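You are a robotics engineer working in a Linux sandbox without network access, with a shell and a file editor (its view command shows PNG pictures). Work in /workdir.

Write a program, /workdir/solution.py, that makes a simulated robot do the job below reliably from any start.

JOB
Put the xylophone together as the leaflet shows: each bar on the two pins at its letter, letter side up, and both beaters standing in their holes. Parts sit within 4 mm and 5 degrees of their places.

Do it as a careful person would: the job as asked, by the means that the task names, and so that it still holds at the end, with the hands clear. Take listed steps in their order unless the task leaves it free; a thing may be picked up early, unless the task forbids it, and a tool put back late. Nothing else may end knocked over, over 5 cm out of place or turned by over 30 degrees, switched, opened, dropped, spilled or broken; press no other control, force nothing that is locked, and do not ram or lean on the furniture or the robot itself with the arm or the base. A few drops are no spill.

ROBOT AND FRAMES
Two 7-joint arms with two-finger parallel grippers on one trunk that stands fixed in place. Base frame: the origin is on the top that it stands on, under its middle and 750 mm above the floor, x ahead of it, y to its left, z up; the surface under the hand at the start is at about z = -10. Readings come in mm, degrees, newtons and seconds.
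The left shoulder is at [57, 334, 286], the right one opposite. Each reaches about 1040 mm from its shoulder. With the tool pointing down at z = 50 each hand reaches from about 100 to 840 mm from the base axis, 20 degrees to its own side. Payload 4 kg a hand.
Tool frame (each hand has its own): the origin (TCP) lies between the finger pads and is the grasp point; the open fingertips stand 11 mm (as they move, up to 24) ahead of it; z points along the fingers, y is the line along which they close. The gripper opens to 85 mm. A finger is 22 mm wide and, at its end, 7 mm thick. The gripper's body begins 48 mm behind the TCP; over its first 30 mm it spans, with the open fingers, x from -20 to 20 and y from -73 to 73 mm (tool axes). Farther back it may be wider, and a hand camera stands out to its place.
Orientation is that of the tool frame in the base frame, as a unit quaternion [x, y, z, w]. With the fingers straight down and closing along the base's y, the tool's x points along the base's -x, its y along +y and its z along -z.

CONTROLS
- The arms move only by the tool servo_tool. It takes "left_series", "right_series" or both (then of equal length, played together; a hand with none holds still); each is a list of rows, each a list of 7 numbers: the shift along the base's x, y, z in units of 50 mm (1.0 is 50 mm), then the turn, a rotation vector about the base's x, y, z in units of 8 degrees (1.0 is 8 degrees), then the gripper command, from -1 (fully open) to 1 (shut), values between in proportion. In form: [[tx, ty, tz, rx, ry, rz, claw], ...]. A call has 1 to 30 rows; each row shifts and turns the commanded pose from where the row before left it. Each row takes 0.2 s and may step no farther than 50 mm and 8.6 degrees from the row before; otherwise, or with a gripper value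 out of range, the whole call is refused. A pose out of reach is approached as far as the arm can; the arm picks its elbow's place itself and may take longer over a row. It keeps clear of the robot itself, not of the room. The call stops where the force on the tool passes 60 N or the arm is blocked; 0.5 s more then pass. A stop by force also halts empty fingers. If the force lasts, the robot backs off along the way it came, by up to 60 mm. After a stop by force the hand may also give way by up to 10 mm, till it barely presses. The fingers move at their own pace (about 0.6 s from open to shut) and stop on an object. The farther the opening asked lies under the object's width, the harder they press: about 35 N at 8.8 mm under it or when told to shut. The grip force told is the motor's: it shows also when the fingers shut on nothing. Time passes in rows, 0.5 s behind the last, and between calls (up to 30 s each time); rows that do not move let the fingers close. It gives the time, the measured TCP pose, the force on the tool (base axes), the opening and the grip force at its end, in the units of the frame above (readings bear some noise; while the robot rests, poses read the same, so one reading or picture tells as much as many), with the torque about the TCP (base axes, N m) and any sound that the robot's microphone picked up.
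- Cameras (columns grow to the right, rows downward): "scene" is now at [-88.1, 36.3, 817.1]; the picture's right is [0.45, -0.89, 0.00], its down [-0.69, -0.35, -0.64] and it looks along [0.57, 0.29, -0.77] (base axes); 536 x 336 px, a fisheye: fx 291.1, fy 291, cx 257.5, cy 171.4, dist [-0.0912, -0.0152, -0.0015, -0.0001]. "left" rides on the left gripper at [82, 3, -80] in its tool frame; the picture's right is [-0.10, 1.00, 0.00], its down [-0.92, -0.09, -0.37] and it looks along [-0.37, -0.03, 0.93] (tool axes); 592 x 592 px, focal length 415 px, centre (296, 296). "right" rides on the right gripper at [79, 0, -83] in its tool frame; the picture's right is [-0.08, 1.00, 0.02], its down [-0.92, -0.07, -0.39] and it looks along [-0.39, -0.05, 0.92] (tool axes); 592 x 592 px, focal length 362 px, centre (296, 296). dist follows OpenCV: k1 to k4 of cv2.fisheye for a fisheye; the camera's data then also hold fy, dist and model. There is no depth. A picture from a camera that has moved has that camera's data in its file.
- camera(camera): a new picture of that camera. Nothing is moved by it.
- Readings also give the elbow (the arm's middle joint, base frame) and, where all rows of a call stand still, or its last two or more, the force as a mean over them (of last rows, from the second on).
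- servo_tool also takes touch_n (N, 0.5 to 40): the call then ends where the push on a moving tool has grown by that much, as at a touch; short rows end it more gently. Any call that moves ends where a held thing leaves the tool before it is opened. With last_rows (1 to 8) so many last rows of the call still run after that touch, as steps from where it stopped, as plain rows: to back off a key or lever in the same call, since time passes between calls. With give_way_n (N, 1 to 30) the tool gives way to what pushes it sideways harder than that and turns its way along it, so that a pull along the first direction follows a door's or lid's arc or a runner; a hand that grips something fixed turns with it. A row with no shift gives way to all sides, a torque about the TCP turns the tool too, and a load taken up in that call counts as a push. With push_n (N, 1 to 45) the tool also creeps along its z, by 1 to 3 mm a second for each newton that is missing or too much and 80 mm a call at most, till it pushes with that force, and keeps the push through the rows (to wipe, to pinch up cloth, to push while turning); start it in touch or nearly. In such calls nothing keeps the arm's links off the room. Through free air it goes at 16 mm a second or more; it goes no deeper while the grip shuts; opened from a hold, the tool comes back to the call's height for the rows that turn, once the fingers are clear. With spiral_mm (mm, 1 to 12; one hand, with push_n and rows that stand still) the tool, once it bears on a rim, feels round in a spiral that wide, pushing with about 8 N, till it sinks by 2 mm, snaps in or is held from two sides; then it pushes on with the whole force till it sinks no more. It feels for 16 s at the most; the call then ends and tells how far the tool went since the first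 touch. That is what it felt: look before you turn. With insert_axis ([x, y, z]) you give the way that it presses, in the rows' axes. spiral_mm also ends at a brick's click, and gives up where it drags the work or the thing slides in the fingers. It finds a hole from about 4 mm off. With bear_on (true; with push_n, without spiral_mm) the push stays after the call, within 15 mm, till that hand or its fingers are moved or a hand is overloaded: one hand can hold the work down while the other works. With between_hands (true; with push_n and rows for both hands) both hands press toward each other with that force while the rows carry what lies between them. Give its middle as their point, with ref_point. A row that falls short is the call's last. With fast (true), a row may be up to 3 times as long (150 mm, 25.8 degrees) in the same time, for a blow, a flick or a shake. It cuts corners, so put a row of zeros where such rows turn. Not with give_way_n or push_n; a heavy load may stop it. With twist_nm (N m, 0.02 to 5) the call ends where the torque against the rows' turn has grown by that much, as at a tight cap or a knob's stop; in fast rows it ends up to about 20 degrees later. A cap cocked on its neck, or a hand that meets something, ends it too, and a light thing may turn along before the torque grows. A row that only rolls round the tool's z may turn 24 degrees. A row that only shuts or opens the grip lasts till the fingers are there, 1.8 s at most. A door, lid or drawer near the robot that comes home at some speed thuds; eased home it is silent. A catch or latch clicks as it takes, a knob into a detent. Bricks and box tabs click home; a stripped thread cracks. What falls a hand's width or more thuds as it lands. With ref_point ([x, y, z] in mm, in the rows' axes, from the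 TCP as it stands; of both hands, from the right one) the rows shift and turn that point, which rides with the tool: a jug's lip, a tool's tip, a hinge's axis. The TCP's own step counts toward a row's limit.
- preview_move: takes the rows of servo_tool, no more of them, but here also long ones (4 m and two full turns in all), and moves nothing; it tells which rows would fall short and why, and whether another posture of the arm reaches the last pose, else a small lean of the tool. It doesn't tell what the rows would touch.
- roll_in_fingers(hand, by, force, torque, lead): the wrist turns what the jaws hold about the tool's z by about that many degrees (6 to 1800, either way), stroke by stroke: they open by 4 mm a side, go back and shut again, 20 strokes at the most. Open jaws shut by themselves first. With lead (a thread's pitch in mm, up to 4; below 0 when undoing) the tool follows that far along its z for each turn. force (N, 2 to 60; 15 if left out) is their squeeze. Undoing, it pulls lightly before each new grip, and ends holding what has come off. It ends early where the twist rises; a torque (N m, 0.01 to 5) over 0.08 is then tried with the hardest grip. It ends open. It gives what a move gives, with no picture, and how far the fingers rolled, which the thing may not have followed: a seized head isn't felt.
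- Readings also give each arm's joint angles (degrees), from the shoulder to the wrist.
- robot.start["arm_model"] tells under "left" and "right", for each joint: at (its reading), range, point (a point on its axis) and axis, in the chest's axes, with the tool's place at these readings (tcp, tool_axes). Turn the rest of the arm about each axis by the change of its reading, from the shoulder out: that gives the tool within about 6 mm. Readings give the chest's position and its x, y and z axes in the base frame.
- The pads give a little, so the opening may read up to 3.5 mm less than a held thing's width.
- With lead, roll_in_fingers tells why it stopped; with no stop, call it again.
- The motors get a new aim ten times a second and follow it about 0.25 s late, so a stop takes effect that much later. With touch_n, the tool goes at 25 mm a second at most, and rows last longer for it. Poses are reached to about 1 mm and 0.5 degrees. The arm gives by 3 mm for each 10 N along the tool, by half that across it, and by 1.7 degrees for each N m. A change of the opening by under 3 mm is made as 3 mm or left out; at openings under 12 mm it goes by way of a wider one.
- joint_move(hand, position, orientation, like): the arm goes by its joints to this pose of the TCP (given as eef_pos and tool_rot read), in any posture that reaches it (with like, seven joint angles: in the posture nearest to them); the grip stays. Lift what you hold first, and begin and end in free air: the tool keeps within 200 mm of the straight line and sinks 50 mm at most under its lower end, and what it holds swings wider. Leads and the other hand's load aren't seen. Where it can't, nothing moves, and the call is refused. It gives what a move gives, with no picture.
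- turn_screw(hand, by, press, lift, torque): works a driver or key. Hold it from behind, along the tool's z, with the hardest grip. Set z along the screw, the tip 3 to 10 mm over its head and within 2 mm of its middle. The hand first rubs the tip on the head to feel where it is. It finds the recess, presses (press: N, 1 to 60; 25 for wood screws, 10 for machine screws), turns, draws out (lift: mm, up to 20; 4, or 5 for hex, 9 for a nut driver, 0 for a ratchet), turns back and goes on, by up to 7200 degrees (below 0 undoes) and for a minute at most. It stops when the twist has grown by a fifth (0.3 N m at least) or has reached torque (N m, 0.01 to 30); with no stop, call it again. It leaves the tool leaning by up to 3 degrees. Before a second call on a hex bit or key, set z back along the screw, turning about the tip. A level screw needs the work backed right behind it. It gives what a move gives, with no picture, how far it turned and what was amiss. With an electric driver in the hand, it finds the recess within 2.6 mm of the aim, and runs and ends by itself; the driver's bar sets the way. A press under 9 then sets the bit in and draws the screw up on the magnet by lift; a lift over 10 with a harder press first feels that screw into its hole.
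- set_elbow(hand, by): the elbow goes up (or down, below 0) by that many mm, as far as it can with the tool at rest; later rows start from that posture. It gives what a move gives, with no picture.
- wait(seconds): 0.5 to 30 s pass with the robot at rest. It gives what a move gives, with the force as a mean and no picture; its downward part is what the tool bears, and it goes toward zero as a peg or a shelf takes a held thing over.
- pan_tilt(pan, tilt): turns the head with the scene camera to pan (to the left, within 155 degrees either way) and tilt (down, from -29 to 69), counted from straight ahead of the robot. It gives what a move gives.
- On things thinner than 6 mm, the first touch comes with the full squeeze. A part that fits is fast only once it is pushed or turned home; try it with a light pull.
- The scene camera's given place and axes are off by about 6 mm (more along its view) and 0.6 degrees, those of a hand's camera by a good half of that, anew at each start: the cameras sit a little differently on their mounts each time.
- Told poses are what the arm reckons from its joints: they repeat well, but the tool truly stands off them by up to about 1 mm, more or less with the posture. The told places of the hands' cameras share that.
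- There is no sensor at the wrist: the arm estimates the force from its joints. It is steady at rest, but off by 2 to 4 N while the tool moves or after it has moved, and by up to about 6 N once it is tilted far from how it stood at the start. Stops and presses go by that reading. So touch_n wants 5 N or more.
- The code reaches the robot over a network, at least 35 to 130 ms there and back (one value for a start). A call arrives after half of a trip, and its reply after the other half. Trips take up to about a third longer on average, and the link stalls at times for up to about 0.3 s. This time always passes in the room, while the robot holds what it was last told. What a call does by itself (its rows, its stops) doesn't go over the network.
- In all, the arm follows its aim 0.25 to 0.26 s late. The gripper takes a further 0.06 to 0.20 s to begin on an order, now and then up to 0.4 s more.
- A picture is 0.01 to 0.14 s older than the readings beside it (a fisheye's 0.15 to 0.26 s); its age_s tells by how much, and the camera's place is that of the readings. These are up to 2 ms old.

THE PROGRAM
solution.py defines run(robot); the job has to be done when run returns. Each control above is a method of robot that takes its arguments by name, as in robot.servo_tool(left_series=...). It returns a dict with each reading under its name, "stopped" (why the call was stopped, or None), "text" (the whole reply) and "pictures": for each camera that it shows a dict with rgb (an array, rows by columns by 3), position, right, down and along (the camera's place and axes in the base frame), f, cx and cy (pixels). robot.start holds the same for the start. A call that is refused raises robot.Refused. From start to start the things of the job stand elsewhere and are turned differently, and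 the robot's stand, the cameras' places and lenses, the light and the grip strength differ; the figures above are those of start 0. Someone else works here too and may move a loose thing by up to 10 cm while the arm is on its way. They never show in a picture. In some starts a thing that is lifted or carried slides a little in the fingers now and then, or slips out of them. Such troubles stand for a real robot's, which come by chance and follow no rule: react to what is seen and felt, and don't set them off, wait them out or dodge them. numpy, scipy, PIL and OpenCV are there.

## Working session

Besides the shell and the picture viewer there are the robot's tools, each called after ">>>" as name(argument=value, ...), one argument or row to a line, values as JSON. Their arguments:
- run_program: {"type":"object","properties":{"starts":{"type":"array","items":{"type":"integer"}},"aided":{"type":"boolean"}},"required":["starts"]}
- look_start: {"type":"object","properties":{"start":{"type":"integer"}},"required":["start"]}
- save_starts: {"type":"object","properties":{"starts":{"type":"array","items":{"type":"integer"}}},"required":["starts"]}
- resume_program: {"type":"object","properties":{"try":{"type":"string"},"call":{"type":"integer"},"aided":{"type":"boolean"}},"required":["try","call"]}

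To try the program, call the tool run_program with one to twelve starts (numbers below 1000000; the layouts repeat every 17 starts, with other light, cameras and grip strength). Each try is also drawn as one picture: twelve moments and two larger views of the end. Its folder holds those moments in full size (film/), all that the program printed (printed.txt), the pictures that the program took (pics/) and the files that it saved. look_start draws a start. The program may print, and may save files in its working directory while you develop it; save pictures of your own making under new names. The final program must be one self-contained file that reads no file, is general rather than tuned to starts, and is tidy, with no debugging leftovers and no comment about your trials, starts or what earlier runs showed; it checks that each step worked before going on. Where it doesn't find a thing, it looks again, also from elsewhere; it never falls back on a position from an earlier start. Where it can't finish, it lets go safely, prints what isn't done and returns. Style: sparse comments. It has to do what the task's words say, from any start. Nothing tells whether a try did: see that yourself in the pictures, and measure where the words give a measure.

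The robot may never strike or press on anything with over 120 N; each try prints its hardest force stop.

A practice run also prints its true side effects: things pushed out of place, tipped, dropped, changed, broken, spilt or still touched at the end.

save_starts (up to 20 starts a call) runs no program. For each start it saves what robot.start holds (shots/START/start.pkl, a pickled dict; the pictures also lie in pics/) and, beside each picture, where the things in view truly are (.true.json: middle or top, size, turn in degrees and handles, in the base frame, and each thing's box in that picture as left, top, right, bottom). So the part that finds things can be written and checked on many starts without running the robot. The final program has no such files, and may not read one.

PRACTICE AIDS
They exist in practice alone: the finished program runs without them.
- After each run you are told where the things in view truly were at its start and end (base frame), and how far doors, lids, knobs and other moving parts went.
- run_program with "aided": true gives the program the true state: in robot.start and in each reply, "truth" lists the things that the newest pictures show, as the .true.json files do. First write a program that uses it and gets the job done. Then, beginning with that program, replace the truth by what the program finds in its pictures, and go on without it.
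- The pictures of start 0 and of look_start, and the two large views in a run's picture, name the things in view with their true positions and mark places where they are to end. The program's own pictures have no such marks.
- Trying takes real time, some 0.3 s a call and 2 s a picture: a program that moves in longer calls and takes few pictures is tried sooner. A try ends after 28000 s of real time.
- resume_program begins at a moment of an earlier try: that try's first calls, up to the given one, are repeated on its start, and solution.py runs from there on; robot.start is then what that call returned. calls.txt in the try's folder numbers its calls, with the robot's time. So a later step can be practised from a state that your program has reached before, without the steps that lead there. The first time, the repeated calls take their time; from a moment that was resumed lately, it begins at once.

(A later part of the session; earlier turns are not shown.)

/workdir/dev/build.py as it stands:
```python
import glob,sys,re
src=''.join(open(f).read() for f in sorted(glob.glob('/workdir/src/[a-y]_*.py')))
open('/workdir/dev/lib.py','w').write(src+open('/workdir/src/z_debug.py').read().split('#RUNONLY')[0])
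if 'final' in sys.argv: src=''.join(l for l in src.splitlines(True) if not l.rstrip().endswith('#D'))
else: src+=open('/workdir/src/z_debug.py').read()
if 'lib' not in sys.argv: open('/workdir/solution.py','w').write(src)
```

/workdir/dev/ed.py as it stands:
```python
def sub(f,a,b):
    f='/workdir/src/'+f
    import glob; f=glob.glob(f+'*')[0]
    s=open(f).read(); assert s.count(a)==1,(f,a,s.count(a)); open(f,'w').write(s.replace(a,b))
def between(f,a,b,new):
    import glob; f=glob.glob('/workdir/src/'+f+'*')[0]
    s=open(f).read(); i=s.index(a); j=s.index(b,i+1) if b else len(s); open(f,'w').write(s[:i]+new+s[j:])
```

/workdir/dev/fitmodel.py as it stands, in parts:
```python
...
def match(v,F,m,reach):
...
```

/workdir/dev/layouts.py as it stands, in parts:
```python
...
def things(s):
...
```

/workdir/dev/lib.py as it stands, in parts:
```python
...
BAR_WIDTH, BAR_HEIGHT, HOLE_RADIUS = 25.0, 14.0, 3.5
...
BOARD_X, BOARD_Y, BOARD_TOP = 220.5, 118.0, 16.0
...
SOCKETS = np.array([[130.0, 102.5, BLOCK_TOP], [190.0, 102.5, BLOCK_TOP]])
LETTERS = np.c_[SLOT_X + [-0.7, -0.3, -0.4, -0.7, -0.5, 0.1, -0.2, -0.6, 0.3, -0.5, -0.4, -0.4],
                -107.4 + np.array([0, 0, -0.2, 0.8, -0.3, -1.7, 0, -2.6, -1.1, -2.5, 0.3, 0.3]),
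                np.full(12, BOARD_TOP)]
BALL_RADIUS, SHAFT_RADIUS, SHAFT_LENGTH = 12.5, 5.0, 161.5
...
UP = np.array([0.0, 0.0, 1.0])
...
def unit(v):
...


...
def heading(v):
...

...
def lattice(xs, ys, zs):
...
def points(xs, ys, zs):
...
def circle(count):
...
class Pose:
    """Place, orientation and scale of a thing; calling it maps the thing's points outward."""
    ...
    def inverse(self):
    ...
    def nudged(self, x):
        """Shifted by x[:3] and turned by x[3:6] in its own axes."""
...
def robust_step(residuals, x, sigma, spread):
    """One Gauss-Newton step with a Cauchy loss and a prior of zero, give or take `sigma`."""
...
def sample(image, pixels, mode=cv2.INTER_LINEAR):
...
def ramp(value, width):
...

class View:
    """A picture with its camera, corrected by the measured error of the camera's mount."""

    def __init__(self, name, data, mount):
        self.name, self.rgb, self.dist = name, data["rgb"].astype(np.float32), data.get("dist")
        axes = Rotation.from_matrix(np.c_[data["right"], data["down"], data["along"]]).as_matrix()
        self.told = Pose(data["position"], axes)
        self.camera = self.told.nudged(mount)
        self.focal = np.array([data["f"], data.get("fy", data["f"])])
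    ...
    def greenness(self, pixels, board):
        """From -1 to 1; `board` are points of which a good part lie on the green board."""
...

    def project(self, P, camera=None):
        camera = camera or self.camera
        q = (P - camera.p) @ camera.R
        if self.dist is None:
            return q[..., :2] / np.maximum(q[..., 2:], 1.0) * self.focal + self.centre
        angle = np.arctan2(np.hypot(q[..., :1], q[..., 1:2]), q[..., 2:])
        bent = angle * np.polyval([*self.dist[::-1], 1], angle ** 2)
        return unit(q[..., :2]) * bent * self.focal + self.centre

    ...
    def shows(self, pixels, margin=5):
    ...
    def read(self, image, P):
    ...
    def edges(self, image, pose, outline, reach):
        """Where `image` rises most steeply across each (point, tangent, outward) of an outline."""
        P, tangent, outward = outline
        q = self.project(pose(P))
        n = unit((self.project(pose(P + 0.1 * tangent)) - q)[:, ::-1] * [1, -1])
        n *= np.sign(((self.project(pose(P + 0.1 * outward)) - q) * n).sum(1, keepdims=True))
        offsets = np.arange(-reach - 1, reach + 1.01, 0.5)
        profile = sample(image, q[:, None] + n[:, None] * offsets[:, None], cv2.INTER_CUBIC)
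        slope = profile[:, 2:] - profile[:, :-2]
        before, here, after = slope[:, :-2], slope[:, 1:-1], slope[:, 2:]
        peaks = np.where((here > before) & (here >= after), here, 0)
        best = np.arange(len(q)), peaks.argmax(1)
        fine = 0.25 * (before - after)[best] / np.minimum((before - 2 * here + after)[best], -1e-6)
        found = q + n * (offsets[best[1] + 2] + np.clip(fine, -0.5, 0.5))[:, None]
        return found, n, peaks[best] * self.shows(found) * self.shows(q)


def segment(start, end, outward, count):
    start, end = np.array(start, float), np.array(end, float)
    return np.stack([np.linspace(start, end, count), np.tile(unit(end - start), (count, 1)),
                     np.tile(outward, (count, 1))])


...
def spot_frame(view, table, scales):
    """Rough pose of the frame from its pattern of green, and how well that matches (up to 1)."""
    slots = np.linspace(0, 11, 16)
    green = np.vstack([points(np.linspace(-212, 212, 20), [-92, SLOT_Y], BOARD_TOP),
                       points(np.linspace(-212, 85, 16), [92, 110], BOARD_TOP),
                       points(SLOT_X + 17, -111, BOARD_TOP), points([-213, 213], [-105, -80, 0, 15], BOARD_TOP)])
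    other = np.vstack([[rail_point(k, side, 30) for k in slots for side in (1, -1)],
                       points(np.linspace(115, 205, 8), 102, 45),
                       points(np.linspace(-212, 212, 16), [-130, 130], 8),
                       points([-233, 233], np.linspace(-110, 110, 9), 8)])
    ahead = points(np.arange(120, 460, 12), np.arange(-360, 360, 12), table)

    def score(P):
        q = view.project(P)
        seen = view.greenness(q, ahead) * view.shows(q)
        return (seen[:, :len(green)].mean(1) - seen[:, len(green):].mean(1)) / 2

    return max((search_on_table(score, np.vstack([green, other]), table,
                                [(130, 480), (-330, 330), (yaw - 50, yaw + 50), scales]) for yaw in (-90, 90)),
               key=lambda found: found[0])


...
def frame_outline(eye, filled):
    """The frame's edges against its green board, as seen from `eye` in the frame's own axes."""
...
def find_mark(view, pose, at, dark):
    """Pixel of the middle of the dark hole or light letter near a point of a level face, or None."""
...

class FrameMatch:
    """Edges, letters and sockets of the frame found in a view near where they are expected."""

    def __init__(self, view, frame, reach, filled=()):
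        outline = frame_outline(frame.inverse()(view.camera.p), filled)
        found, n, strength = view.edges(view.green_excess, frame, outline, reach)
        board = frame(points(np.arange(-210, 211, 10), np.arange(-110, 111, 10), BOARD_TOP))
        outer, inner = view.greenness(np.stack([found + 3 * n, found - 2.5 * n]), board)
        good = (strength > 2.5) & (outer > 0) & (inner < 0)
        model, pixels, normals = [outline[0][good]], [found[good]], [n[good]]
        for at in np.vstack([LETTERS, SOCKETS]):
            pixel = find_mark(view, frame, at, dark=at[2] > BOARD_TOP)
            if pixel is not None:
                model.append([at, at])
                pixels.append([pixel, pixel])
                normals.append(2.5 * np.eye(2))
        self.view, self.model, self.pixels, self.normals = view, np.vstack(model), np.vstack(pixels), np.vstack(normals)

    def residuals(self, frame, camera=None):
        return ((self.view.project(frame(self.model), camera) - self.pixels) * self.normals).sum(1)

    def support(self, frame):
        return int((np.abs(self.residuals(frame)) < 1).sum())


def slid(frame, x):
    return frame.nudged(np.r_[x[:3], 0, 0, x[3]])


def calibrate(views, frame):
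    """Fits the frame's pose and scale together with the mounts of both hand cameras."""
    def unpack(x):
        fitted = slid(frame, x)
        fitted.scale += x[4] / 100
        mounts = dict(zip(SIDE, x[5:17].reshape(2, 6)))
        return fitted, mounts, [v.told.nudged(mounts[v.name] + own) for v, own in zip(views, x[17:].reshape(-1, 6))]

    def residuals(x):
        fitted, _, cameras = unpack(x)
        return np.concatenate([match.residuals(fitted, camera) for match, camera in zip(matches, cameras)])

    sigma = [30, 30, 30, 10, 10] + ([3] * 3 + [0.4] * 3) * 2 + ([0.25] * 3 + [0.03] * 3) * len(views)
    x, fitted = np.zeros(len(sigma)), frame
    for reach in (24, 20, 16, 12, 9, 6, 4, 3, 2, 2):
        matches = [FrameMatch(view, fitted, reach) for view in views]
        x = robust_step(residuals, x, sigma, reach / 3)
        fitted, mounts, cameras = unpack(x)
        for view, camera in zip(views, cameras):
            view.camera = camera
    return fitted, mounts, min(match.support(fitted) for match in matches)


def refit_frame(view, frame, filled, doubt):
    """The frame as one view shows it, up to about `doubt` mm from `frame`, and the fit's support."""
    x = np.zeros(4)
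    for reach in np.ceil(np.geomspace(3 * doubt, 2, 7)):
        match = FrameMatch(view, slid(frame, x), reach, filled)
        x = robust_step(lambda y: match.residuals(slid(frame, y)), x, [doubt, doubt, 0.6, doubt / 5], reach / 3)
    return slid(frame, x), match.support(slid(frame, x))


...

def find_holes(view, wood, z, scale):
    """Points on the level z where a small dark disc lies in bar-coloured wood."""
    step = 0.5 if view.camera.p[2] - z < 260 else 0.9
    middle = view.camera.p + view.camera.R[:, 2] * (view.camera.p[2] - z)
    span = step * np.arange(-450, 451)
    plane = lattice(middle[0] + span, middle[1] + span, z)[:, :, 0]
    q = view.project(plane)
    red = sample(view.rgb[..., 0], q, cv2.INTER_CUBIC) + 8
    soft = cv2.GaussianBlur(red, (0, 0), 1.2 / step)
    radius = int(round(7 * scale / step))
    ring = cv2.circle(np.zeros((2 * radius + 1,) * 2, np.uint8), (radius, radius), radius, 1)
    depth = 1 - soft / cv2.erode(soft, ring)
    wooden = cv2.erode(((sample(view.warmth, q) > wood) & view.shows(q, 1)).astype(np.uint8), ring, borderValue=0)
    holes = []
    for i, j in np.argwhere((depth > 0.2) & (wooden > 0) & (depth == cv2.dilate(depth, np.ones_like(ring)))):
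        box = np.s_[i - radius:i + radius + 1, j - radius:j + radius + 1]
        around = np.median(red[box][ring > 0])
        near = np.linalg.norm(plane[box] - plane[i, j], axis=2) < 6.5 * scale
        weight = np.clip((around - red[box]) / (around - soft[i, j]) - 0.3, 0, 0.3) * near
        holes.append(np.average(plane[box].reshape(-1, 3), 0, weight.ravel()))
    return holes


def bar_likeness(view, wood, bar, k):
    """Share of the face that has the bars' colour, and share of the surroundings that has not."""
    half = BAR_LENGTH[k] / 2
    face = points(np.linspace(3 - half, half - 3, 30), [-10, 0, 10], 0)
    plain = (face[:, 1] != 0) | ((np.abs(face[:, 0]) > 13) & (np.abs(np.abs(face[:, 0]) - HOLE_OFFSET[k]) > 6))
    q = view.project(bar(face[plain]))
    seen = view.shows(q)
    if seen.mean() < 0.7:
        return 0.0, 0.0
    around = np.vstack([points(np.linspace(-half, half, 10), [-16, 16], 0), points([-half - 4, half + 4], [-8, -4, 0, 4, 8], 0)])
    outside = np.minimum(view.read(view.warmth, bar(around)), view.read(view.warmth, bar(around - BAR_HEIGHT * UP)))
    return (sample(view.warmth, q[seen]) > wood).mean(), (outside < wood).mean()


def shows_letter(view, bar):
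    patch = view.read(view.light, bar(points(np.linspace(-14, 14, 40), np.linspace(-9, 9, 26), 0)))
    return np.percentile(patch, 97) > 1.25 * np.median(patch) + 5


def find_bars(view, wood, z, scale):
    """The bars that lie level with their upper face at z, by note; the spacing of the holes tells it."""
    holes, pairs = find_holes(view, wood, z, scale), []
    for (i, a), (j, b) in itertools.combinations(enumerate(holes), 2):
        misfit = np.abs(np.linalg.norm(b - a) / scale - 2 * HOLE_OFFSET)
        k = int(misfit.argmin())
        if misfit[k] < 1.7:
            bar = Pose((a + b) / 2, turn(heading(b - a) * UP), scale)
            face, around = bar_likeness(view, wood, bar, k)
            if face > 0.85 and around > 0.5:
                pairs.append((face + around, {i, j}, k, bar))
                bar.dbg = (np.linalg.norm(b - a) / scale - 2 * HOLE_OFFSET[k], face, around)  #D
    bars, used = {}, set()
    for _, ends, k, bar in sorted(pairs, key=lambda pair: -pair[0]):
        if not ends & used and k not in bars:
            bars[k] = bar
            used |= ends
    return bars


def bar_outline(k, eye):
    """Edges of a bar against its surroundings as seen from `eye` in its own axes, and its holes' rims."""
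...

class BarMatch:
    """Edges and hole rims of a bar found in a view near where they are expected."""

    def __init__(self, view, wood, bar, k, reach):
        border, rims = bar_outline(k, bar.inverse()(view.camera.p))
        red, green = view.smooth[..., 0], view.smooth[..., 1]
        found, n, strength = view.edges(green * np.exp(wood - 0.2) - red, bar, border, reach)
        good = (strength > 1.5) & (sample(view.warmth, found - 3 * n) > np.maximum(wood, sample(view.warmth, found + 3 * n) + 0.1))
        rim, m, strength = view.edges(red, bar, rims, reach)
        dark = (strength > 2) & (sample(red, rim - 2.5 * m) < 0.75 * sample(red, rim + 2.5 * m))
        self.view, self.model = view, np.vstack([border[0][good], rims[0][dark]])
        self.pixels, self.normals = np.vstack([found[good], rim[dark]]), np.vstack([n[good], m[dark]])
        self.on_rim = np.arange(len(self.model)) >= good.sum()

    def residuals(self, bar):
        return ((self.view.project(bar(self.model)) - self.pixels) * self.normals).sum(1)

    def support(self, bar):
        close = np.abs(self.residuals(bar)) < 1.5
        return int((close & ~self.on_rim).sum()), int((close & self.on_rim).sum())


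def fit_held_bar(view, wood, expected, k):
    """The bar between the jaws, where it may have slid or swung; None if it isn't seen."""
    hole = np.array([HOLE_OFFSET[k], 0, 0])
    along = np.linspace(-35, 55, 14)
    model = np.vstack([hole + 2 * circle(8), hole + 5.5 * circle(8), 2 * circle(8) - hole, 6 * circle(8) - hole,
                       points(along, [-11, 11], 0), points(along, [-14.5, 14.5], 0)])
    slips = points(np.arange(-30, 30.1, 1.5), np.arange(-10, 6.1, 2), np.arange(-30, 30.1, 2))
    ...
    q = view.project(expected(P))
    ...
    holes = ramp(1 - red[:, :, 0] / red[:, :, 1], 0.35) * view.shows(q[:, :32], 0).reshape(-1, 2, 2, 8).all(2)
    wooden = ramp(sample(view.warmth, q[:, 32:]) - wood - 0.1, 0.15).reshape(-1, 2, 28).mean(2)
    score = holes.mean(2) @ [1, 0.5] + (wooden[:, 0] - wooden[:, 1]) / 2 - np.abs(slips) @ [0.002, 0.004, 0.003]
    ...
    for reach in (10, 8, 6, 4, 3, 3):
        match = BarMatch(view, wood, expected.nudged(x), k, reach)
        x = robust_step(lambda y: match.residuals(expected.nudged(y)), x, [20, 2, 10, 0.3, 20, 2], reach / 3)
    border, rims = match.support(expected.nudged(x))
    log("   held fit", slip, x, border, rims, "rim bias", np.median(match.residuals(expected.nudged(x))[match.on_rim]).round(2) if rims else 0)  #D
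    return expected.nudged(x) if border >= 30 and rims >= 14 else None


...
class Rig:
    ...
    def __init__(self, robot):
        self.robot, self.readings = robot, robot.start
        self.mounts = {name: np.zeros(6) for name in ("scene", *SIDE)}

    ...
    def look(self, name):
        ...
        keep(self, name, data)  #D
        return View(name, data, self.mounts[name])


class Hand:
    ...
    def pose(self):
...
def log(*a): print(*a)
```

View /workdir/dev/m.png

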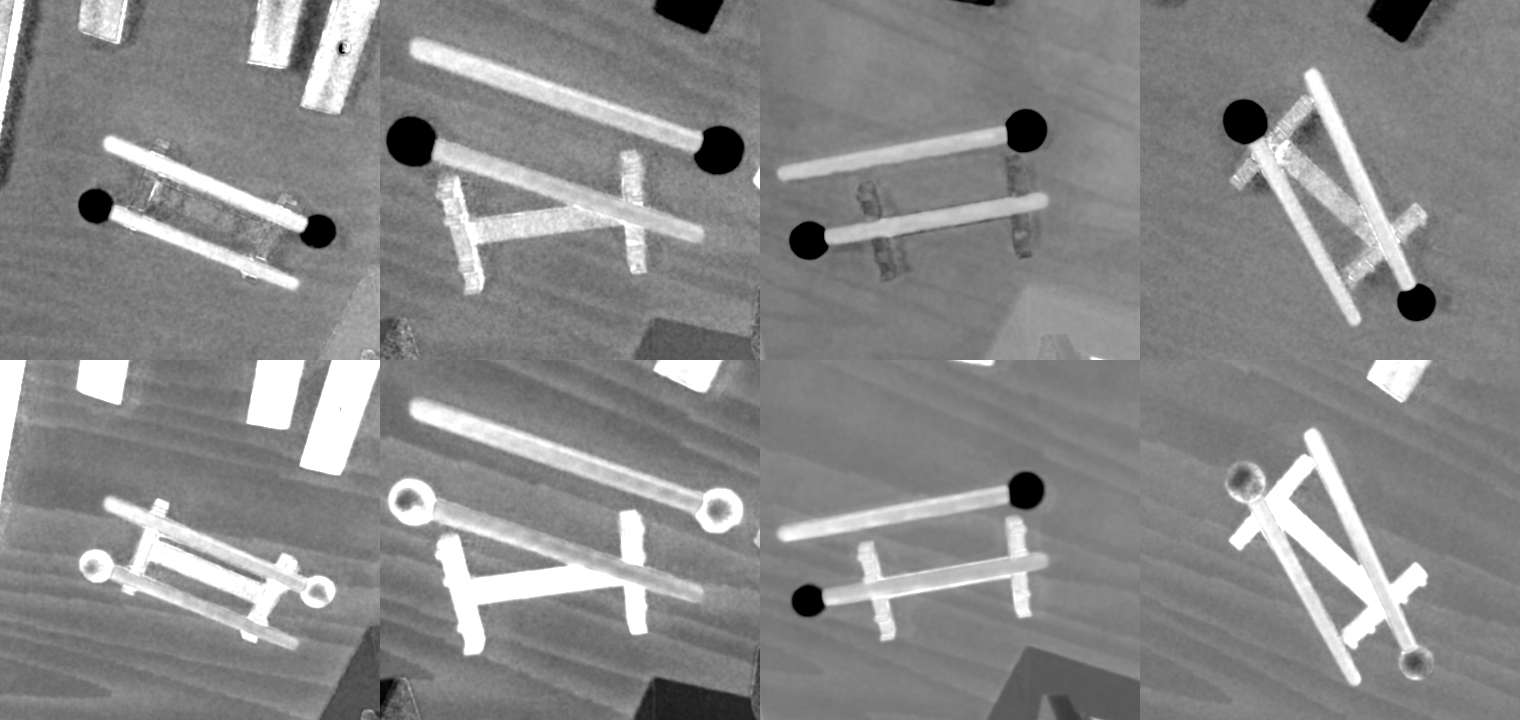

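```bash
cd /workdir && cat > src/e_beaters.py <<'EOF'
# ---------------------------------------------------------------- beaters
# A beater's own axes: origin in the middle of its ball, x from the tip to the ball.

TIP = np.array([-SHAFT_LENGTH, 0.0, 0.0])


def beater_pose(ball, axis, scale):
    across = unit(np.cross(UP, axis))
    return Pose(ball, np.c_[unit(axis), across, np.cross(unit(axis), across)], scale)


def ball_outline(middle, radius, eye, count):
    sight = unit(eye - middle)
    across = unit(np.cross(sight, [1, 0, 0]))
    sine = radius / np.linalg.norm(eye - middle)
    outward = circle(count)[:, :2] @ [across, np.cross(sight, across)] * np.sqrt(max(1 - sine ** 2, 0)) + sine * sight
    return np.stack([middle + radius * outward, np.cross(sight, outward), outward])


def shaft_outline(eye):
    sight = unit(eye * [0, 1, 1])
    sine = SHAFT_RADIUS / max(np.hypot(*eye[1:]), SHAFT_RADIUS)
    end = TIP + [SHAFT_RADIUS, 0, 0]
    sides = [sine * sight + side * np.sqrt(1 - sine ** 2) * np.cross(sight, [1, 0, 0]) for side in (1, -1)]
    cap = ball_outline(end, SHAFT_RADIUS, eye, 32)
    return np.concatenate([segment(end + SHAFT_RADIUS * out, [-20, 0, 0] + SHAFT_RADIUS * out, out, 40) for out in sides]
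                          + [cap[:, cap[2, :, 0] < 0]], 1)


class BeaterMatch(Match):
    """Outlines of a beater's ball and shaft found in a view near where they are expected."""

    def __init__(self, view, beater, reach):
        super().__init__(view)
        eye = beater.inverse()(view.camera.p)
        ball, shaft = ball_outline(0 * UP, BALL_RADIUS, eye, 40), shaft_outline(eye)
        found, n, strength = view.edges(view.unlike(beater(0.6 * ball[0])), beater, ball, reach)
        inner, outer = sample(view.redness, np.stack([found - 3 * n, found + 3 * n]))
        self.add(ball[0], found, n, (strength > 2) & (inner > outer + 0.2))
        unlike = view.unlike(beater(np.linspace(0.25 * TIP, 0.9 * TIP, 30)))
        found, n, strength = view.edges(unlike, beater, shaft, reach)
        inner, outer = sample(unlike, np.stack([found - 2.5 * n, found + 2.5 * n]))
        self.add(shaft[0], found, n, (strength > 0.8) & (inner < 0.55 * outer))


def fit_beater(views, beater, sigma, reaches=(8, 6, 4, 3, 2, 2)):
    """The beater's pose that suits the views best, or None if they don't bear it out."""
    x = np.zeros(6)
    for reach in reaches:
        matches = [BeaterMatch(view, beater.nudged(x), reach) for view in views]
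        x = robust_step(lambda y: np.concatenate([match.residuals(beater.nudged(y)) for match in matches]), x, sigma, reach / 3)
    ball, shaft = np.min([match.support(beater.nudged(x)) for match in matches], 0)
    log("   beater fit", x, ball, shaft)  #D
    return beater.nudged(x) if ball >= 16 and shaft >= 20 else None


def find_beaters(view, z, scale):
    """Beaters lying at about the level z: round red spots from which a straw-coloured ridge runs."""
    plane = view.ground(z, 1.5, 270)
    q = view.project(plane)
    redness = sample(view.redness, q)
    ring = cv2.circle(np.zeros((25, 25), np.float32), (12, 12), 12, 1)
    disc = cv2.getStructuringElement(cv2.MORPH_ELLIPSE, (9, 9))
    contrast = (cv2.erode(redness, disc) - cv2.filter2D(redness, -1, ring / ring.sum())) * view.shows(q, 10)
    straw, beaters = view.yellowness - view.redness, []
    for i, j in np.argwhere((contrast > 0.35) & (contrast == cv2.dilate(contrast, np.ones((21, 21))))):
        level = redness[i, j] - contrast[i, j] / 2
        ball = plane[(np.linalg.norm(plane - plane[i, j], axis=2) < 17) & (redness > level)].mean(0)
        if (view.read(view.redness, ball + 20 * circle(36)) > level).mean() > 0.35:
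            continue
        axes = circle(360)
        line = ball - axes[:, None] * np.linspace(22, 145, 30)[:, None] * scale
        beside = 9 * np.cross(UP, axes)[:, None]
        ridge = view.read(straw, line) - np.maximum(view.read(straw, line + beside), view.read(straw, line - beside))
        score = (np.clip(ridge / 0.1, 0, 1) * (view.read(view.redness, line) < level - 0.2)).mean(1)
        if score.max() > 0.25:
            beaters.append(fit_beater([view], beater_pose(ball, axes[score.argmax()], scale), [6, 6, 4, 0.01, 2, 4], (4, 3, 2, 2)))
    return [beater for beater in beaters if beater]


EOF
python3 - <<'EOF'
import sys; sys.path.insert(0,'dev')
from ed import *
between('b_','class View:','    def project(','''class Camera:
    """The measured error of a camera's mount, and the levels that tell bars and board from the table in its colours."""

    def __init__(self, name):
        self.name, self.mount, self.wood, self.green = name, np.zeros(6), None, None


class View:
    """A picture with the pose from which it was taken."""

    def __init__(self, source, data):
        self.source, self.rgb, self.dist = source, data["rgb"].astype(np.float32), data.get("dist")
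        axes = Rotation.from_matrix(np.c_[data["right"], data["down"], data["along"]]).as_matrix()
        self.told = Pose(data["position"], axes)
        self.camera = self.told.nudged(source.mount)
        self.focal = np.array([data["f"], data.get("fy", data["f"])])
        self.centre = np.array([data["cx"], data["cy"]]) - 0.5
        self.smooth = cv2.GaussianBlur(self.rgb, (0, 0), 1.0)
        r, g, b = cv2.split(self.smooth + 5)
        self.light = self.rgb.mean(2)
        self.green_excess = g - r
        self.redness, self.yellowness = np.log(r / g), np.log(g / b)
        self.warmth = self.redness + 0.4 * self.yellowness

    def green_level(self, board):
        """The redness below which a pixel counts as green, from points of which a good part lie on the board."""
        q = self.project(board)
        return np.percentile(sample(self.redness, q[self.shows(q)]), 8) + 0.22 if self.shows(q).any() else -9

    def wooden(self, pixels):
        return sample(self.warmth, pixels) > self.source.wood

    def unlike(self, P):
        """How far each pixel lies from the colour seen at these points, whatever its brightness."""
        colour = unit(np.median(self.read(self.smooth, P), 0))
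        return np.sqrt(np.maximum((self.smooth ** 2).sum(2) - (self.smooth @ colour) ** 2, 0))

    def ground(self, z, step, count):
        """A square lattice on the level z, where the camera looks."""
        middle = self.camera.p + self.camera.R[:, 2] * (self.camera.p[2] - z)
        span = step * np.arange(-count, count + 1)
        return lattice(middle[0] + span, middle[1] + span, z)[:, :, 0]

''')
sub('b_','def segment(','''class Match:
    """Points of a thing, in groups, with the pixels at which a view shows them and the directions in which those are sure."""

    def __init__(self, view):
        self.view, self.groups = view, []

    def add(self, model, pixels, normals, good):
        self.groups.append(np.c_[model, pixels, normals][good])

    def errors(self, group, pose, camera=None):
        return ((self.view.project(pose(group[:, :3]), camera) - group[:, 3:5]) * group[:, 5:]).sum(1)

    def residuals(self, pose, camera=None):
        return self.errors(np.vstack(self.groups), pose, camera)

    def support(self, pose):
        return [int((np.abs(self.errors(group, pose)) < 1.3).sum()) for group in self.groups]


def segment(''')
sub('c_','''    ahead = points(np.arange(120, 460, 12), np.arange(-360, 360, 12), table)
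''','''    level = view.green_level(points(np.arange(120, 460, 12), np.arange(-360, 360, 12), table))
''')
sub('c_','view.greenness(q, ahead) *','ramp(level - sample(view.redness, q), 0.1) *')
between('c_','class FrameMatch','def slid(','''def board_green(view, frame):
    return view.green_level(frame(points(np.arange(-210, 211, 10), np.arange(-110, 111, 10), BOARD_TOP)))


class FrameMatch(Match):
    """Edges, letters and sockets of the frame found in a view near where they are expected."""

    def __init__(self, view, frame, reach, filled=()):
        super().__init__(view)
        outline = frame_outline(frame.inverse()(view.camera.p), filled)
        found, n, strength = view.edges(view.green_excess, frame, outline, reach)
        outer, inner = sample(view.redness, np.stack([found + 3 * n, found - 2.5 * n]))
        self.add(outline[0], found, n, (strength > 2.5) & (outer < view.source.green) & (inner > view.source.green))
        for at in np.vstack([LETTERS, SOCKETS]):
            pixel = find_mark(view, frame, at, dark=at[2] > BOARD_TOP)
            if pixel is not None:
                self.add([at, at], [pixel, pixel], 2.5 * np.eye(2), [True, True])


''')
sub('c_','mounts[v.name]','mounts[v.source.name]')
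sub('c_','min(match.support(fitted) for match in matches)','min(sum(match.support(fitted)) for match in matches)')
sub('c_','match.support(slid(frame, x))','sum(match.support(slid(frame, x)))')
sub('d_','''def find_holes(view, wood, z, scale):''','def find_holes(view, z, scale):')
sub('d_','''    middle = view.camera.p + view.camera.R[:, 2] * (view.camera.p[2] - z)
    span = step * np.arange(-450, 451)
    plane = lattice(middle[0] + span, middle[1] + span, z)[:, :, 0]
''','''    plane = view.ground(z, step, 450)
''')
sub('d_','((sample(view.warmth, q) > wood) & view.shows(q, 1))','(view.wooden(q) & view.shows(q, 1))')
sub('d_','def bar_likeness(view, wood, bar, k)','def bar_likeness(view, bar, k)')
between('d_','    outside = np.minimum(','def shows_letter','''    outside = view.wooden(view.project(bar(around))) & view.wooden(view.project(bar(around - BAR_HEIGHT * UP)))
    return view.wooden(q[seen]).mean(), 1 - outside.mean()


''')
sub('d_','def find_bars(view, wood, z, scale)','def find_bars(view, z, scale)')
sub('d_','= find_holes(view, wood, z, scale)','= find_holes(view, z, scale)')
sub('d_','= bar_likeness(view, wood, bar, k)','= bar_likeness(view, bar, k)')
between('d_','class BarMatch','def fit_held_bar','''class BarMatch(Match):
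    """Edges and hole rims of a bar found in a view near where they are expected."""

    def __init__(self, view, bar, k, reach):
        super().__init__(view)
        border, rims = bar_outline(k, bar.inverse()(view.camera.p))
        red, green = view.smooth[..., 0], view.smooth[..., 1]
        found, n, strength = view.edges(green * np.exp(view.source.wood - 0.2) - red, bar, border, reach)
        inner, outer = sample(view.warmth, np.stack([found - 3 * n, found + 3 * n]))
        self.add(border[0], found, n, (strength > 1.5) & (inner > np.maximum(view.source.wood, outer + 0.1)))
        found, n, strength = view.edges(red, bar, rims, reach)
        inner, outer = sample(red, np.stack([found - 2.5 * n, found + 2.5 * n]))
        self.add(rims[0], found, n, (strength > 2) & (inner < 0.75 * outer))


''')
sub('d_','def fit_held_bar(view, wood, expected, k)','def fit_held_bar(view, expected, k)')
sub('d_','- wood - 0.1','- view.source.wood - 0.1')
sub('d_','BarMatch(view, wood, expected','BarMatch(view, expected')
between('d_','    log("   held fit"','    return expected','    log("   held fit", x, border, rims)  #D\n')
sub('g_','self.mounts = {name: np.zeros(6) for','self.cameras = {name: Camera(name) for')
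sub('g_','View(name, data, self.mounts[name])','View(self.cameras[name], data)')
EOF
cat > dev/t1.py <<'EOF'
import sys,pickle,glob,time,os; sys.path.insert(0,'dev')
import lib
from lib import *
from layouts import things
def cal(run):
    cams={n:Camera(n) for n in ('scene','left','right')}
    if os.path.exists(run+'/cal2.pk'):
        p,R,sc,M=pickle.load(open(run+'/cal2.pk','rb'))
        for n in M: cams[n].mount=M[n]
        return Pose(p,R,sc),cams,None
    d=pickle.load(open(run+'/cal.pk','rb'))
    for n,c in d['cams'].items(): cams[n].__dict__.update(c)
    return Pose(*d['frame']),cams,Pose(*d['leaflet'])
def load(f,cams):
    c,o,l=pickle.load(open(f,'rb')); v=View(cams[c],o['pictures'][c]); v.readings=l
    if c!='scene': v.tool=Pose(l[c+'_eef_pos'],Rotation.from_quat(l[c+'_tool_rot']).as_matrix())
    return v
EOF
python3 dev/build.py lib; python3 - <<'EOF'
import sys; sys.path.insert(0,'dev')
from t1 import *
for s in (0,1,4,11):
    run=f'runs/004_start{s}'; F,cams,_=cal(run); print(s,F.scale.round(3),[(t['centre'],t['size'],t['tilt']) for t in things(s) if t['name']=='beater'])
    lib.log=lambda *a:None
    for f in sorted(glob.glob(run+'/v*[sb][vt].pkl')):
        t=time.time(); B=find_beaters(load(f,cams),F.p[2]+17,F.scale); print('  ',f[-10:],[(b([-74.5,0,0]).round(1),round(heading(b.R[:,0]))) for b in B],round(time.time()-t,1))
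    lib.log=print
    vs=[load(f,cams) for f in sorted(glob.glob(run+'/v*bt.pkl'))][1:]
    for b in B:
        b=fit_beater(vs,b,[10,10,10,.01,6,6]); 
        if b is None: continue
        o=[]
        for v in vs:
            m=BeaterMatch(v,b,3); k=np.linalg.norm(b(TIP/2)-v.camera.p)/v.focal[0]; g=m.groups[1]
            o.append([k*np.median(m.errors(x,b)) for x in (m.groups[0],g[g[:,0]>-150],g[g[:,0]<-160.5])])
        print('     ',b([-74.5,0,0]),np.degrees(np.arccos(b.R[2,0])).round(1),'model-seen mm',np.ravel(o))
EOF
```

```text
0 0.999 [([433.0, -164.0, 9.0], [25.0, 25.0, 174.0], 90), ([477.0, -174.0, 9.0], [25.0, 25.0, 174.0], 90)]
   v001sv.pkl [] 0.1
   v002sv.pkl [] 0.0
   v010sv.pkl [(array([ 433. , -163.9,    7.3]), 82), (array([ 477. , -174.9,    6.6]), -98)] 0.2
   v011sv.pkl [(array([ 432.7, -162.7,    8.4]), 83), (array([ 475.5, -173.4,    5.8]), -97)] 0.2
   v019bt.pkl [(array([ 431.8, -162.1,    6.7]), 82), (array([ 475.2, -174.5,    8. ]), -97)] 0.2
   v020bt.pkl [(array([ 433. , -161.6,    5.4]), 82), (array([ 477.1, -175.1,    5.5]), -97)] 0.2
   v021bt.pkl [(array([ 430.2, -162.3,    4.9]), 82)] 0.2
   beater fit [-2.07 -1.82  5.26  0.   -0.21  0.28] 22 57
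      [ 432.08 -164.6     9.9 ] 89.8 model-seen mm [ 0.42 -0.78  0.05  0.51 -0.19 -0.92]
1 1.077 [([346.0, -346.0, 6.0], [27.0, 27.0, 187.0], 87), ([393.0, -352.0, 14.0], [27.0, 27.0, 187.0], 93)]
   v001sv.pkl [] 0.1
   v002sv.pkl [(array([310.7, 222.6,  16.7]), 25)] 0.1
   v010sv.pkl [(array([ 346.7, -344.4,   12.3]), 88), (array([ 391.8, -351.7,   11.1]), -93)] 0.2
   v011sv.pkl [(array([ 346.1, -345.2,   10.7]), 89), (array([ 392.7, -351.9,    9.8]), -93)] 0.2
   v019bt.pkl [(array([ 345.7, -345.4,   10.3]), 87), (array([ 392.2, -353.1,   12.7]), -93)] 0.2
   v020bt.pkl [(array([ 345.6, -345.1,    9.4]), 87), (array([ 394.3, -352.2,    9.4]), -94)] 0.2
   v021bt.pkl [(array([ 346.1, -345.4,    9.7]), 88)] 0.2
   beater fit [-0.65 -0.29 -0.63  0.   -0.95 -0.63] 19 40
      [ 345.44 -346.04    7.74] 88.7 model-seen mm [ 0.58 -0.84 -0.02  0.58 -0.05  0.3 ]
4 0.983 [([486.0, -539.0, 4.0], [24.0, 24.0, 171.0], 87), ([524.0, -517.0, 14.0], [24.0, 24.0, 171.0], 90)]
   v001sv.pkl [] 0.1
   v002sv.pkl [] 0.0
   v010sv.pkl [(array([ 484.7, -540.3,    9.5]), 122)] 0.1
   v011sv.pkl [(array([ 486.9, -537.9,    7.9]), 124), (array([ 524.4, -517.9,   12. ]), -57)] 0.2
   v019bt.pkl [(array([ 484.5, -540. ,    6.7]), 123), (array([ 524.1, -517.6,   11.3]), -57)] 0.2
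   v020bt.pkl [(array([ 484.1, -539.5,    5.6]), 123), (array([ 526.8, -518.1,    7.6]), -57)] 0.2
   v021bt.pkl [(array([ 485.9, -538.8,    5.9]), 124), (array([ 523.1, -518.8,    7.1]), -56)] 0.2
   beater fit [-0.19 -0.57 -1.37  0.   -2.1  -0.11] 22 52
      [ 486.32 -538.7     1.82] 87.7 model-seen mm [ 0.58 -0.62 -0.54  0.6  -0.48 -0.35]
   beater fit [-0.34  0.74  5.07  0.    1.58  0.05] 29 16
11 0.928 [([446.0, -475.0, 5.0], [23.0, 23.0, 162.0], 83), ([475.0, -507.0, 3.0], [23.0, 23.0, 162.0], 84)]
   v001sv.pkl [(array([346.3,  69.7,   4.7]), -13)] 0.3
   v002sv.pkl [] 0.2
   v010sv.pkl [(array([ 474.9, -506.5,    1. ]), -134), (array([ 446.6, -473.7,    8.9]), 47)] 0.3
   v011sv.pkl [(array([ 476.2, -507.4,    6.2]), -135), (array([ 448.2, -474.2,    4.4]), 48)] 0.2
   v019bt.pkl [(array([ 476.4, -506.7,    3. ]), -135), (array([ 449.6, -473.6,    8.5]), 49)] 0.2
   v020bt.pkl [(array([ 476.7, -507.1,   -0.7]), -133), (array([ 449.2, -472.2,    7.3]), 46)] 0.2
   v021bt.pkl [(array([ 475.7, -507.7,    6.9]), -136), (array([ 447.6, -472.4,    2.1]), 49)] 0.2
   beater fit [-1.71  1.15  3.07 -0.   -6.02  1.59] 24 45
      [ 476.2  -506.21    2.7 ] 85.0 model-seen mm [ 0.45 -0.42  0.03  0.33 -0.71 -1.14]
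   beater fit [-1.89 -3.31  8.48 -0.   -4.8  -1.91] 29 42
      [ 447.27 -474.36    4.81] 83.9 model-seen mm [ 0.26 -0.68 -1.14  0.43 -0.55 -0.19]
```

```bash
cd /workdir && cat >> dev/t1.py <<'EOF'
def overlay(v,matches,poses,box,k):
    x0,y0,x1,y1=[int(a) for a in box]; x0=max(x0,0); y0=max(y0,0)
    im=cv2.resize(v.rgb[y0:y1,x0:x1,::-1].astype(np.uint8),None,fx=k,fy=k,interpolation=cv2.INTER_CUBIC)
    for m,p in zip(matches,poses):
        for g in m.groups:
            for a,b in zip(g[:,3:5],v.project(p(g[:,:3]))):
                cv2.circle(im,tuple(np.round((a-[x0,y0]+.5)*k-.5).astype(int)),1,(255,0,0),-1); cv2.circle(im,tuple(np.round((b-[x0,y0]+.5)*k-.5).astype(int)),1,(0,255,0),-1)
    return im
def sheet(ims,cols,out='dev/m.png'):
    H=max(i.shape[0] for i in ims);W=max(i.shape[1] for i in ims)
    ims=[cv2.copyMakeBorder(i,0,H-i.shape[0],0,W-i.shape[1],0) for i in ims]
    while len(ims)%cols: ims.append(ims[0]*0)
    cv2.imwrite(out,np.vstack([np.hstack(ims[i:i+cols]) for i in range(0,len(ims),cols)]))
EOF
python3 - <<'EOF'
import sys; sys.path.insert(0,'dev')
from t1 import *
ims=[]; lib.log=lambda *a:None
for s in (1,4):
    run=f'runs/004_start{s}'; F,cams,_=cal(run); v=load(run+'/v020bt.pkl',cams); B=find_beaters(v,F.p[2]+17,F.scale)
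    q=np.vstack([v.project(b([TIP,0*UP])) for b in B]); ims.append(overlay(v,[BeaterMatch(v,b,3) for b in B],B,[*(q.min(0)-30),*(q.max(0)+30)],3))
sheet(ims,1)
EOF
```

```text
(no output)
```

View /workdir/dev/m.png

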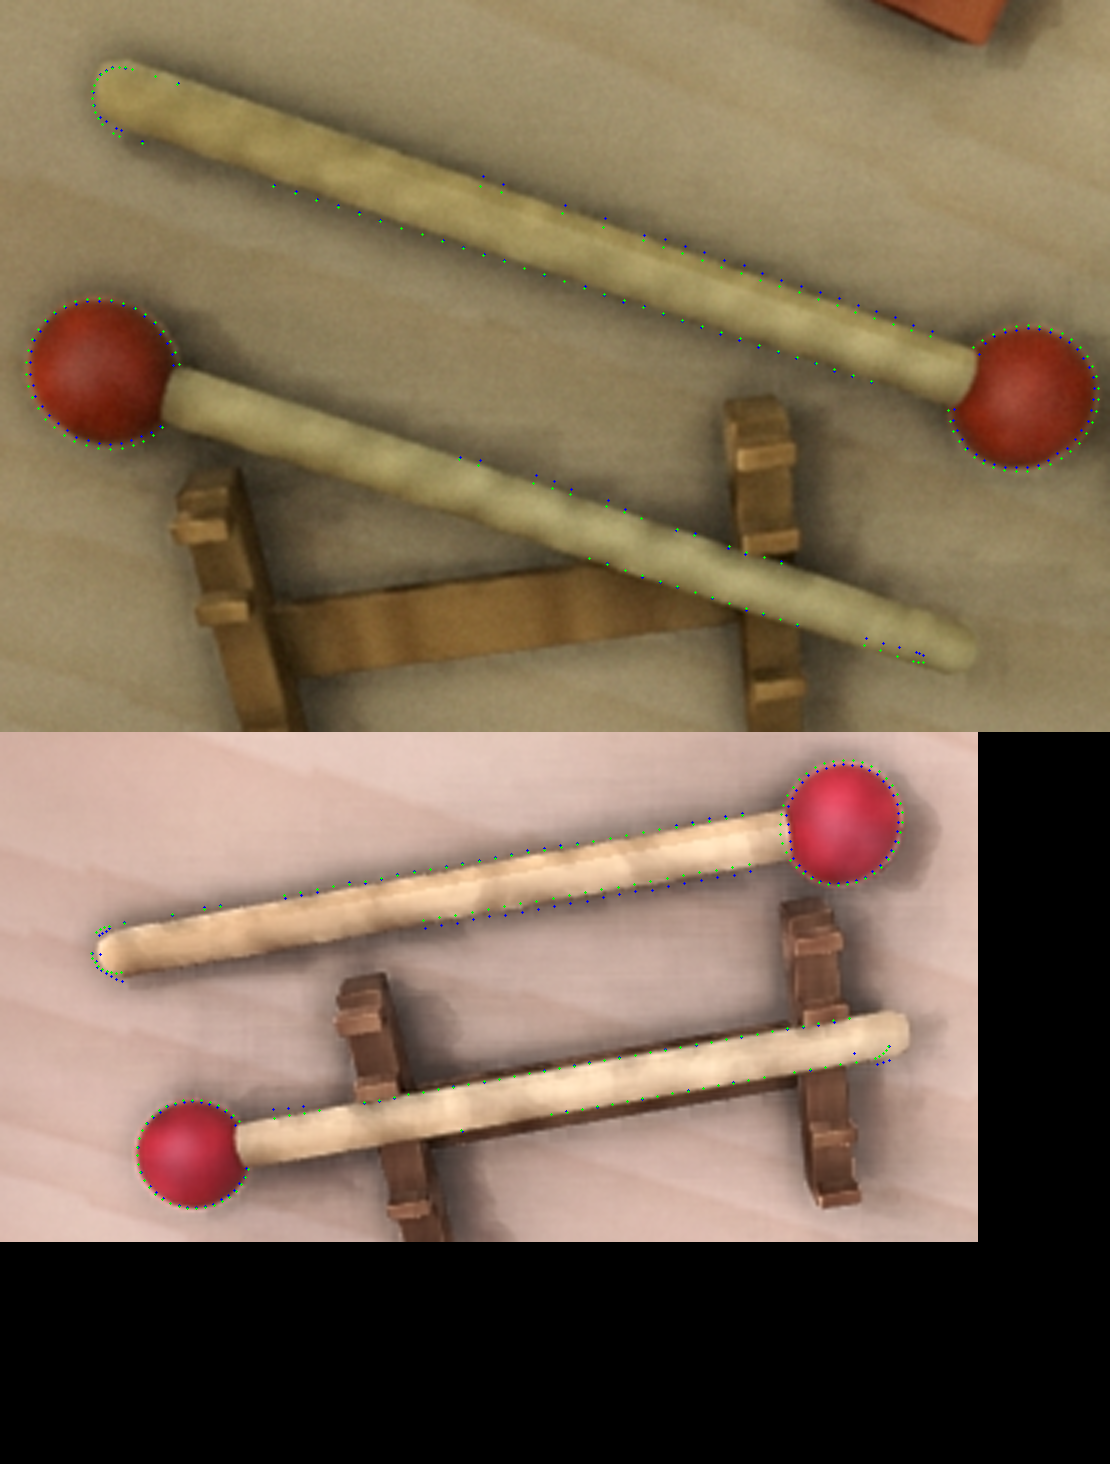

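```bash
cd /workdir && python3 - <<'EOF'
import sys; sys.path.insert(0,'dev')
from ed import *
between('b_','    def unlike(','    def ground(','')
sub('b_','''"""Where `image` rises most steeply across each (point, tangent, outward) of an outline."""''','''"""Where `image` rises (or, in colour, changes) most steeply across each (point, tangent, outward) of an outline."""''')
sub('b_','''        before, here, after =''','''        slope = np.linalg.norm(slope, axis=2) if image.ndim == 3 else slope
        before, here, after =''')
sub('b_','''        self.warmth = self.redness + 0.4 * self.yellowness
''','''        self.warmth, self.straw = self.redness + 0.4 * self.yellowness, self.yellowness - self.redness
''')
between('e_','        found, n, strength = view.edges(view.unlike','def fit_beater','''        found, n, strength = view.edges(view.rgb, beater, ball, reach)
        inner, outer = sample(view.redness, np.stack([found - 3 * n, found + 3 * n]))
        self.add(ball[0], found, n, (strength > 4) & (inner > outer + 0.25))
        found, n, strength = view.edges(np.dstack([view.smooth, 250 * view.straw]), beater, shaft, reach)
        hue = np.dstack([view.straw, view.redness])
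        own = np.median(view.read(hue, beater(np.linspace(0.25 * TIP, 0.9 * TIP, 30))), 0)
        inner, outer = np.linalg.norm(sample(hue, np.stack([found - 2.5 * n, found + 2.5 * n])) - own, axis=2)
        self.add(shaft[0], found, n, (strength > 3) & (inner < 0.15) & (outer > inner + 0.02))


''')
sub('e_','straw, beaters = view.yellowness - view.redness, []','straw, beaters = view.straw, []')
EOF
python3 dev/build.py lib; cat > dev/t6.py <<'EOF'
import sys; sys.path.insert(0,'dev')
from t1 import *
for s in (0,1,4,11):
    run=f'runs/004_start{s}'; F,cams,_=cal(run); print(s,F.scale.round(3),[(t['centre'],t['tilt']) for t in things(s) if t['name']=='beater'])
    L=[]; lib.log=lambda *a:L.append((int(a[2]),int(a[3])))
    for f in sorted(glob.glob(run+'/v*[sb][vt].pkl'))[:-1]:
        B=find_beaters(load(f,cams),F.p[2]+17,F.scale); L.append(f'={len(B)}|')
    print(*L); lib.log=print
    vs=[load(f,cams) for f in sorted(glob.glob(run+'/v*bt.pkl'))][1:]
    for b in B:
        b=fit_beater(vs,b,[10,10,10,.01,6,6]); 
        if b is None: continue
        o=[]
        for v in vs:
            m=BeaterMatch(v,b,3); k=np.linalg.norm(b(TIP/2)-v.camera.p)/v.focal[0]; g=m.groups[1]
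            o.append([k*np.median(m.errors(x,b)) for x in (m.groups[0],g[g[:,0]>-150],g[g[:,0]<-160.5])])
        print('     ',b([-74.5,0,0]),np.degrees(np.arccos(b.R[2,0])).round(1),'model-seen mm',np.ravel(o))
EOF
python3 dev/t6.py
```

```text
0 0.999 [([433.0, -164.0, 9.0], 90), ([477.0, -174.0, 9.0], 90)]
(25, 17) =0| =0| (27, 21) (36, 93) (40, 89) =3| (36, 85) (39, 75) =2| (33, 85) (40, 92) =2| (34, 79) (37, 88) =2|
   beater fit [-2.75  0.79  4.33 -0.   -0.56  0.11] 27 89
      [ 432.22 -164.43    9.44] 89.8 model-seen mm [ 0.35  0.06 -0.1   0.48  0.11 -0.7 ]
   beater fit [-0.76 -1.58  4.14  0.   -0.47 -0.27] 28 90
      [ 475.82 -174.1     9.68] 90.3 model-seen mm [ 0.51  0.04 -0.61  0.46 -0.02 -0.44]
1 1.077 [([346.0, -346.0, 6.0], 87), ([393.0, -352.0, 14.0], 93)]
=0| (17, 22) =1| (29, 83) (21, 70) =2| (30, 72) (29, 79) =2| (25, 72) (12, 71) (7, 2) =1| (15, 31) (20, 72) =1|
   beater fit [-0.29  0.28 -0.9   0.    2.83  0.96] 23 56
      [ 392.75 -351.5    13.74] 93.4 model-seen mm [ 0.47  0.17 -1.42  0.62  0.02 -1.42]
4 0.983 [([486.0, -539.0, 4.0], 87), ([524.0, -517.0, 14.0], 90)]
=0| =0| (28, 58) =1| (36, 82) (39, 93) =2| (22, 54) (38, 90) (8, 5) =2| (31, 89) (34, 86) =2|
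   beater fit [-0.72  0.31  0.38 -0.   -1.49  0.53] 27 75
      [ 485.61 -539.06    2.02] 87.6 model-seen mm [ 0.51  0.21 -1.05  0.4   0.23 -0.55]
   beater fit [-1.38 -1.11  2.44 -0.   -0.23 -0.19] 32 75
      [ 524.14 -517.3    12.18] 90.2 model-seen mm [ 0.4   0.06 -0.76  0.64  0.   -0.73]
11 0.928 [([446.0, -475.0, 5.0], 83), ([475.0, -507.0, 3.0], 84)]
(23, 25) (18, 25) =2| (21, 7) =0| (22, 16) (19, 7) (39, 89) (37, 92) =2| (37, 90) (39, 89) =2| (40, 72) (37, 85) =2| (40, 76) (34, 89) =2|
   beater fit [-0.39 -1.75  6.4   0.   -4.67 -1.21] 28 87
      [ 476.29 -506.24    2.81] 84.6 model-seen mm [ 0.37 -0.06 -0.07  0.46  0.03 -0.89]
   beater fit [-3.6   0.6   6.38 -0.   -6.    0.5 ] 35 82
      [ 447.21 -474.26    4.52] 83.4 model-seen mm [ 0.31  0.03 -1.16  0.39  0.16 -0.15]
```

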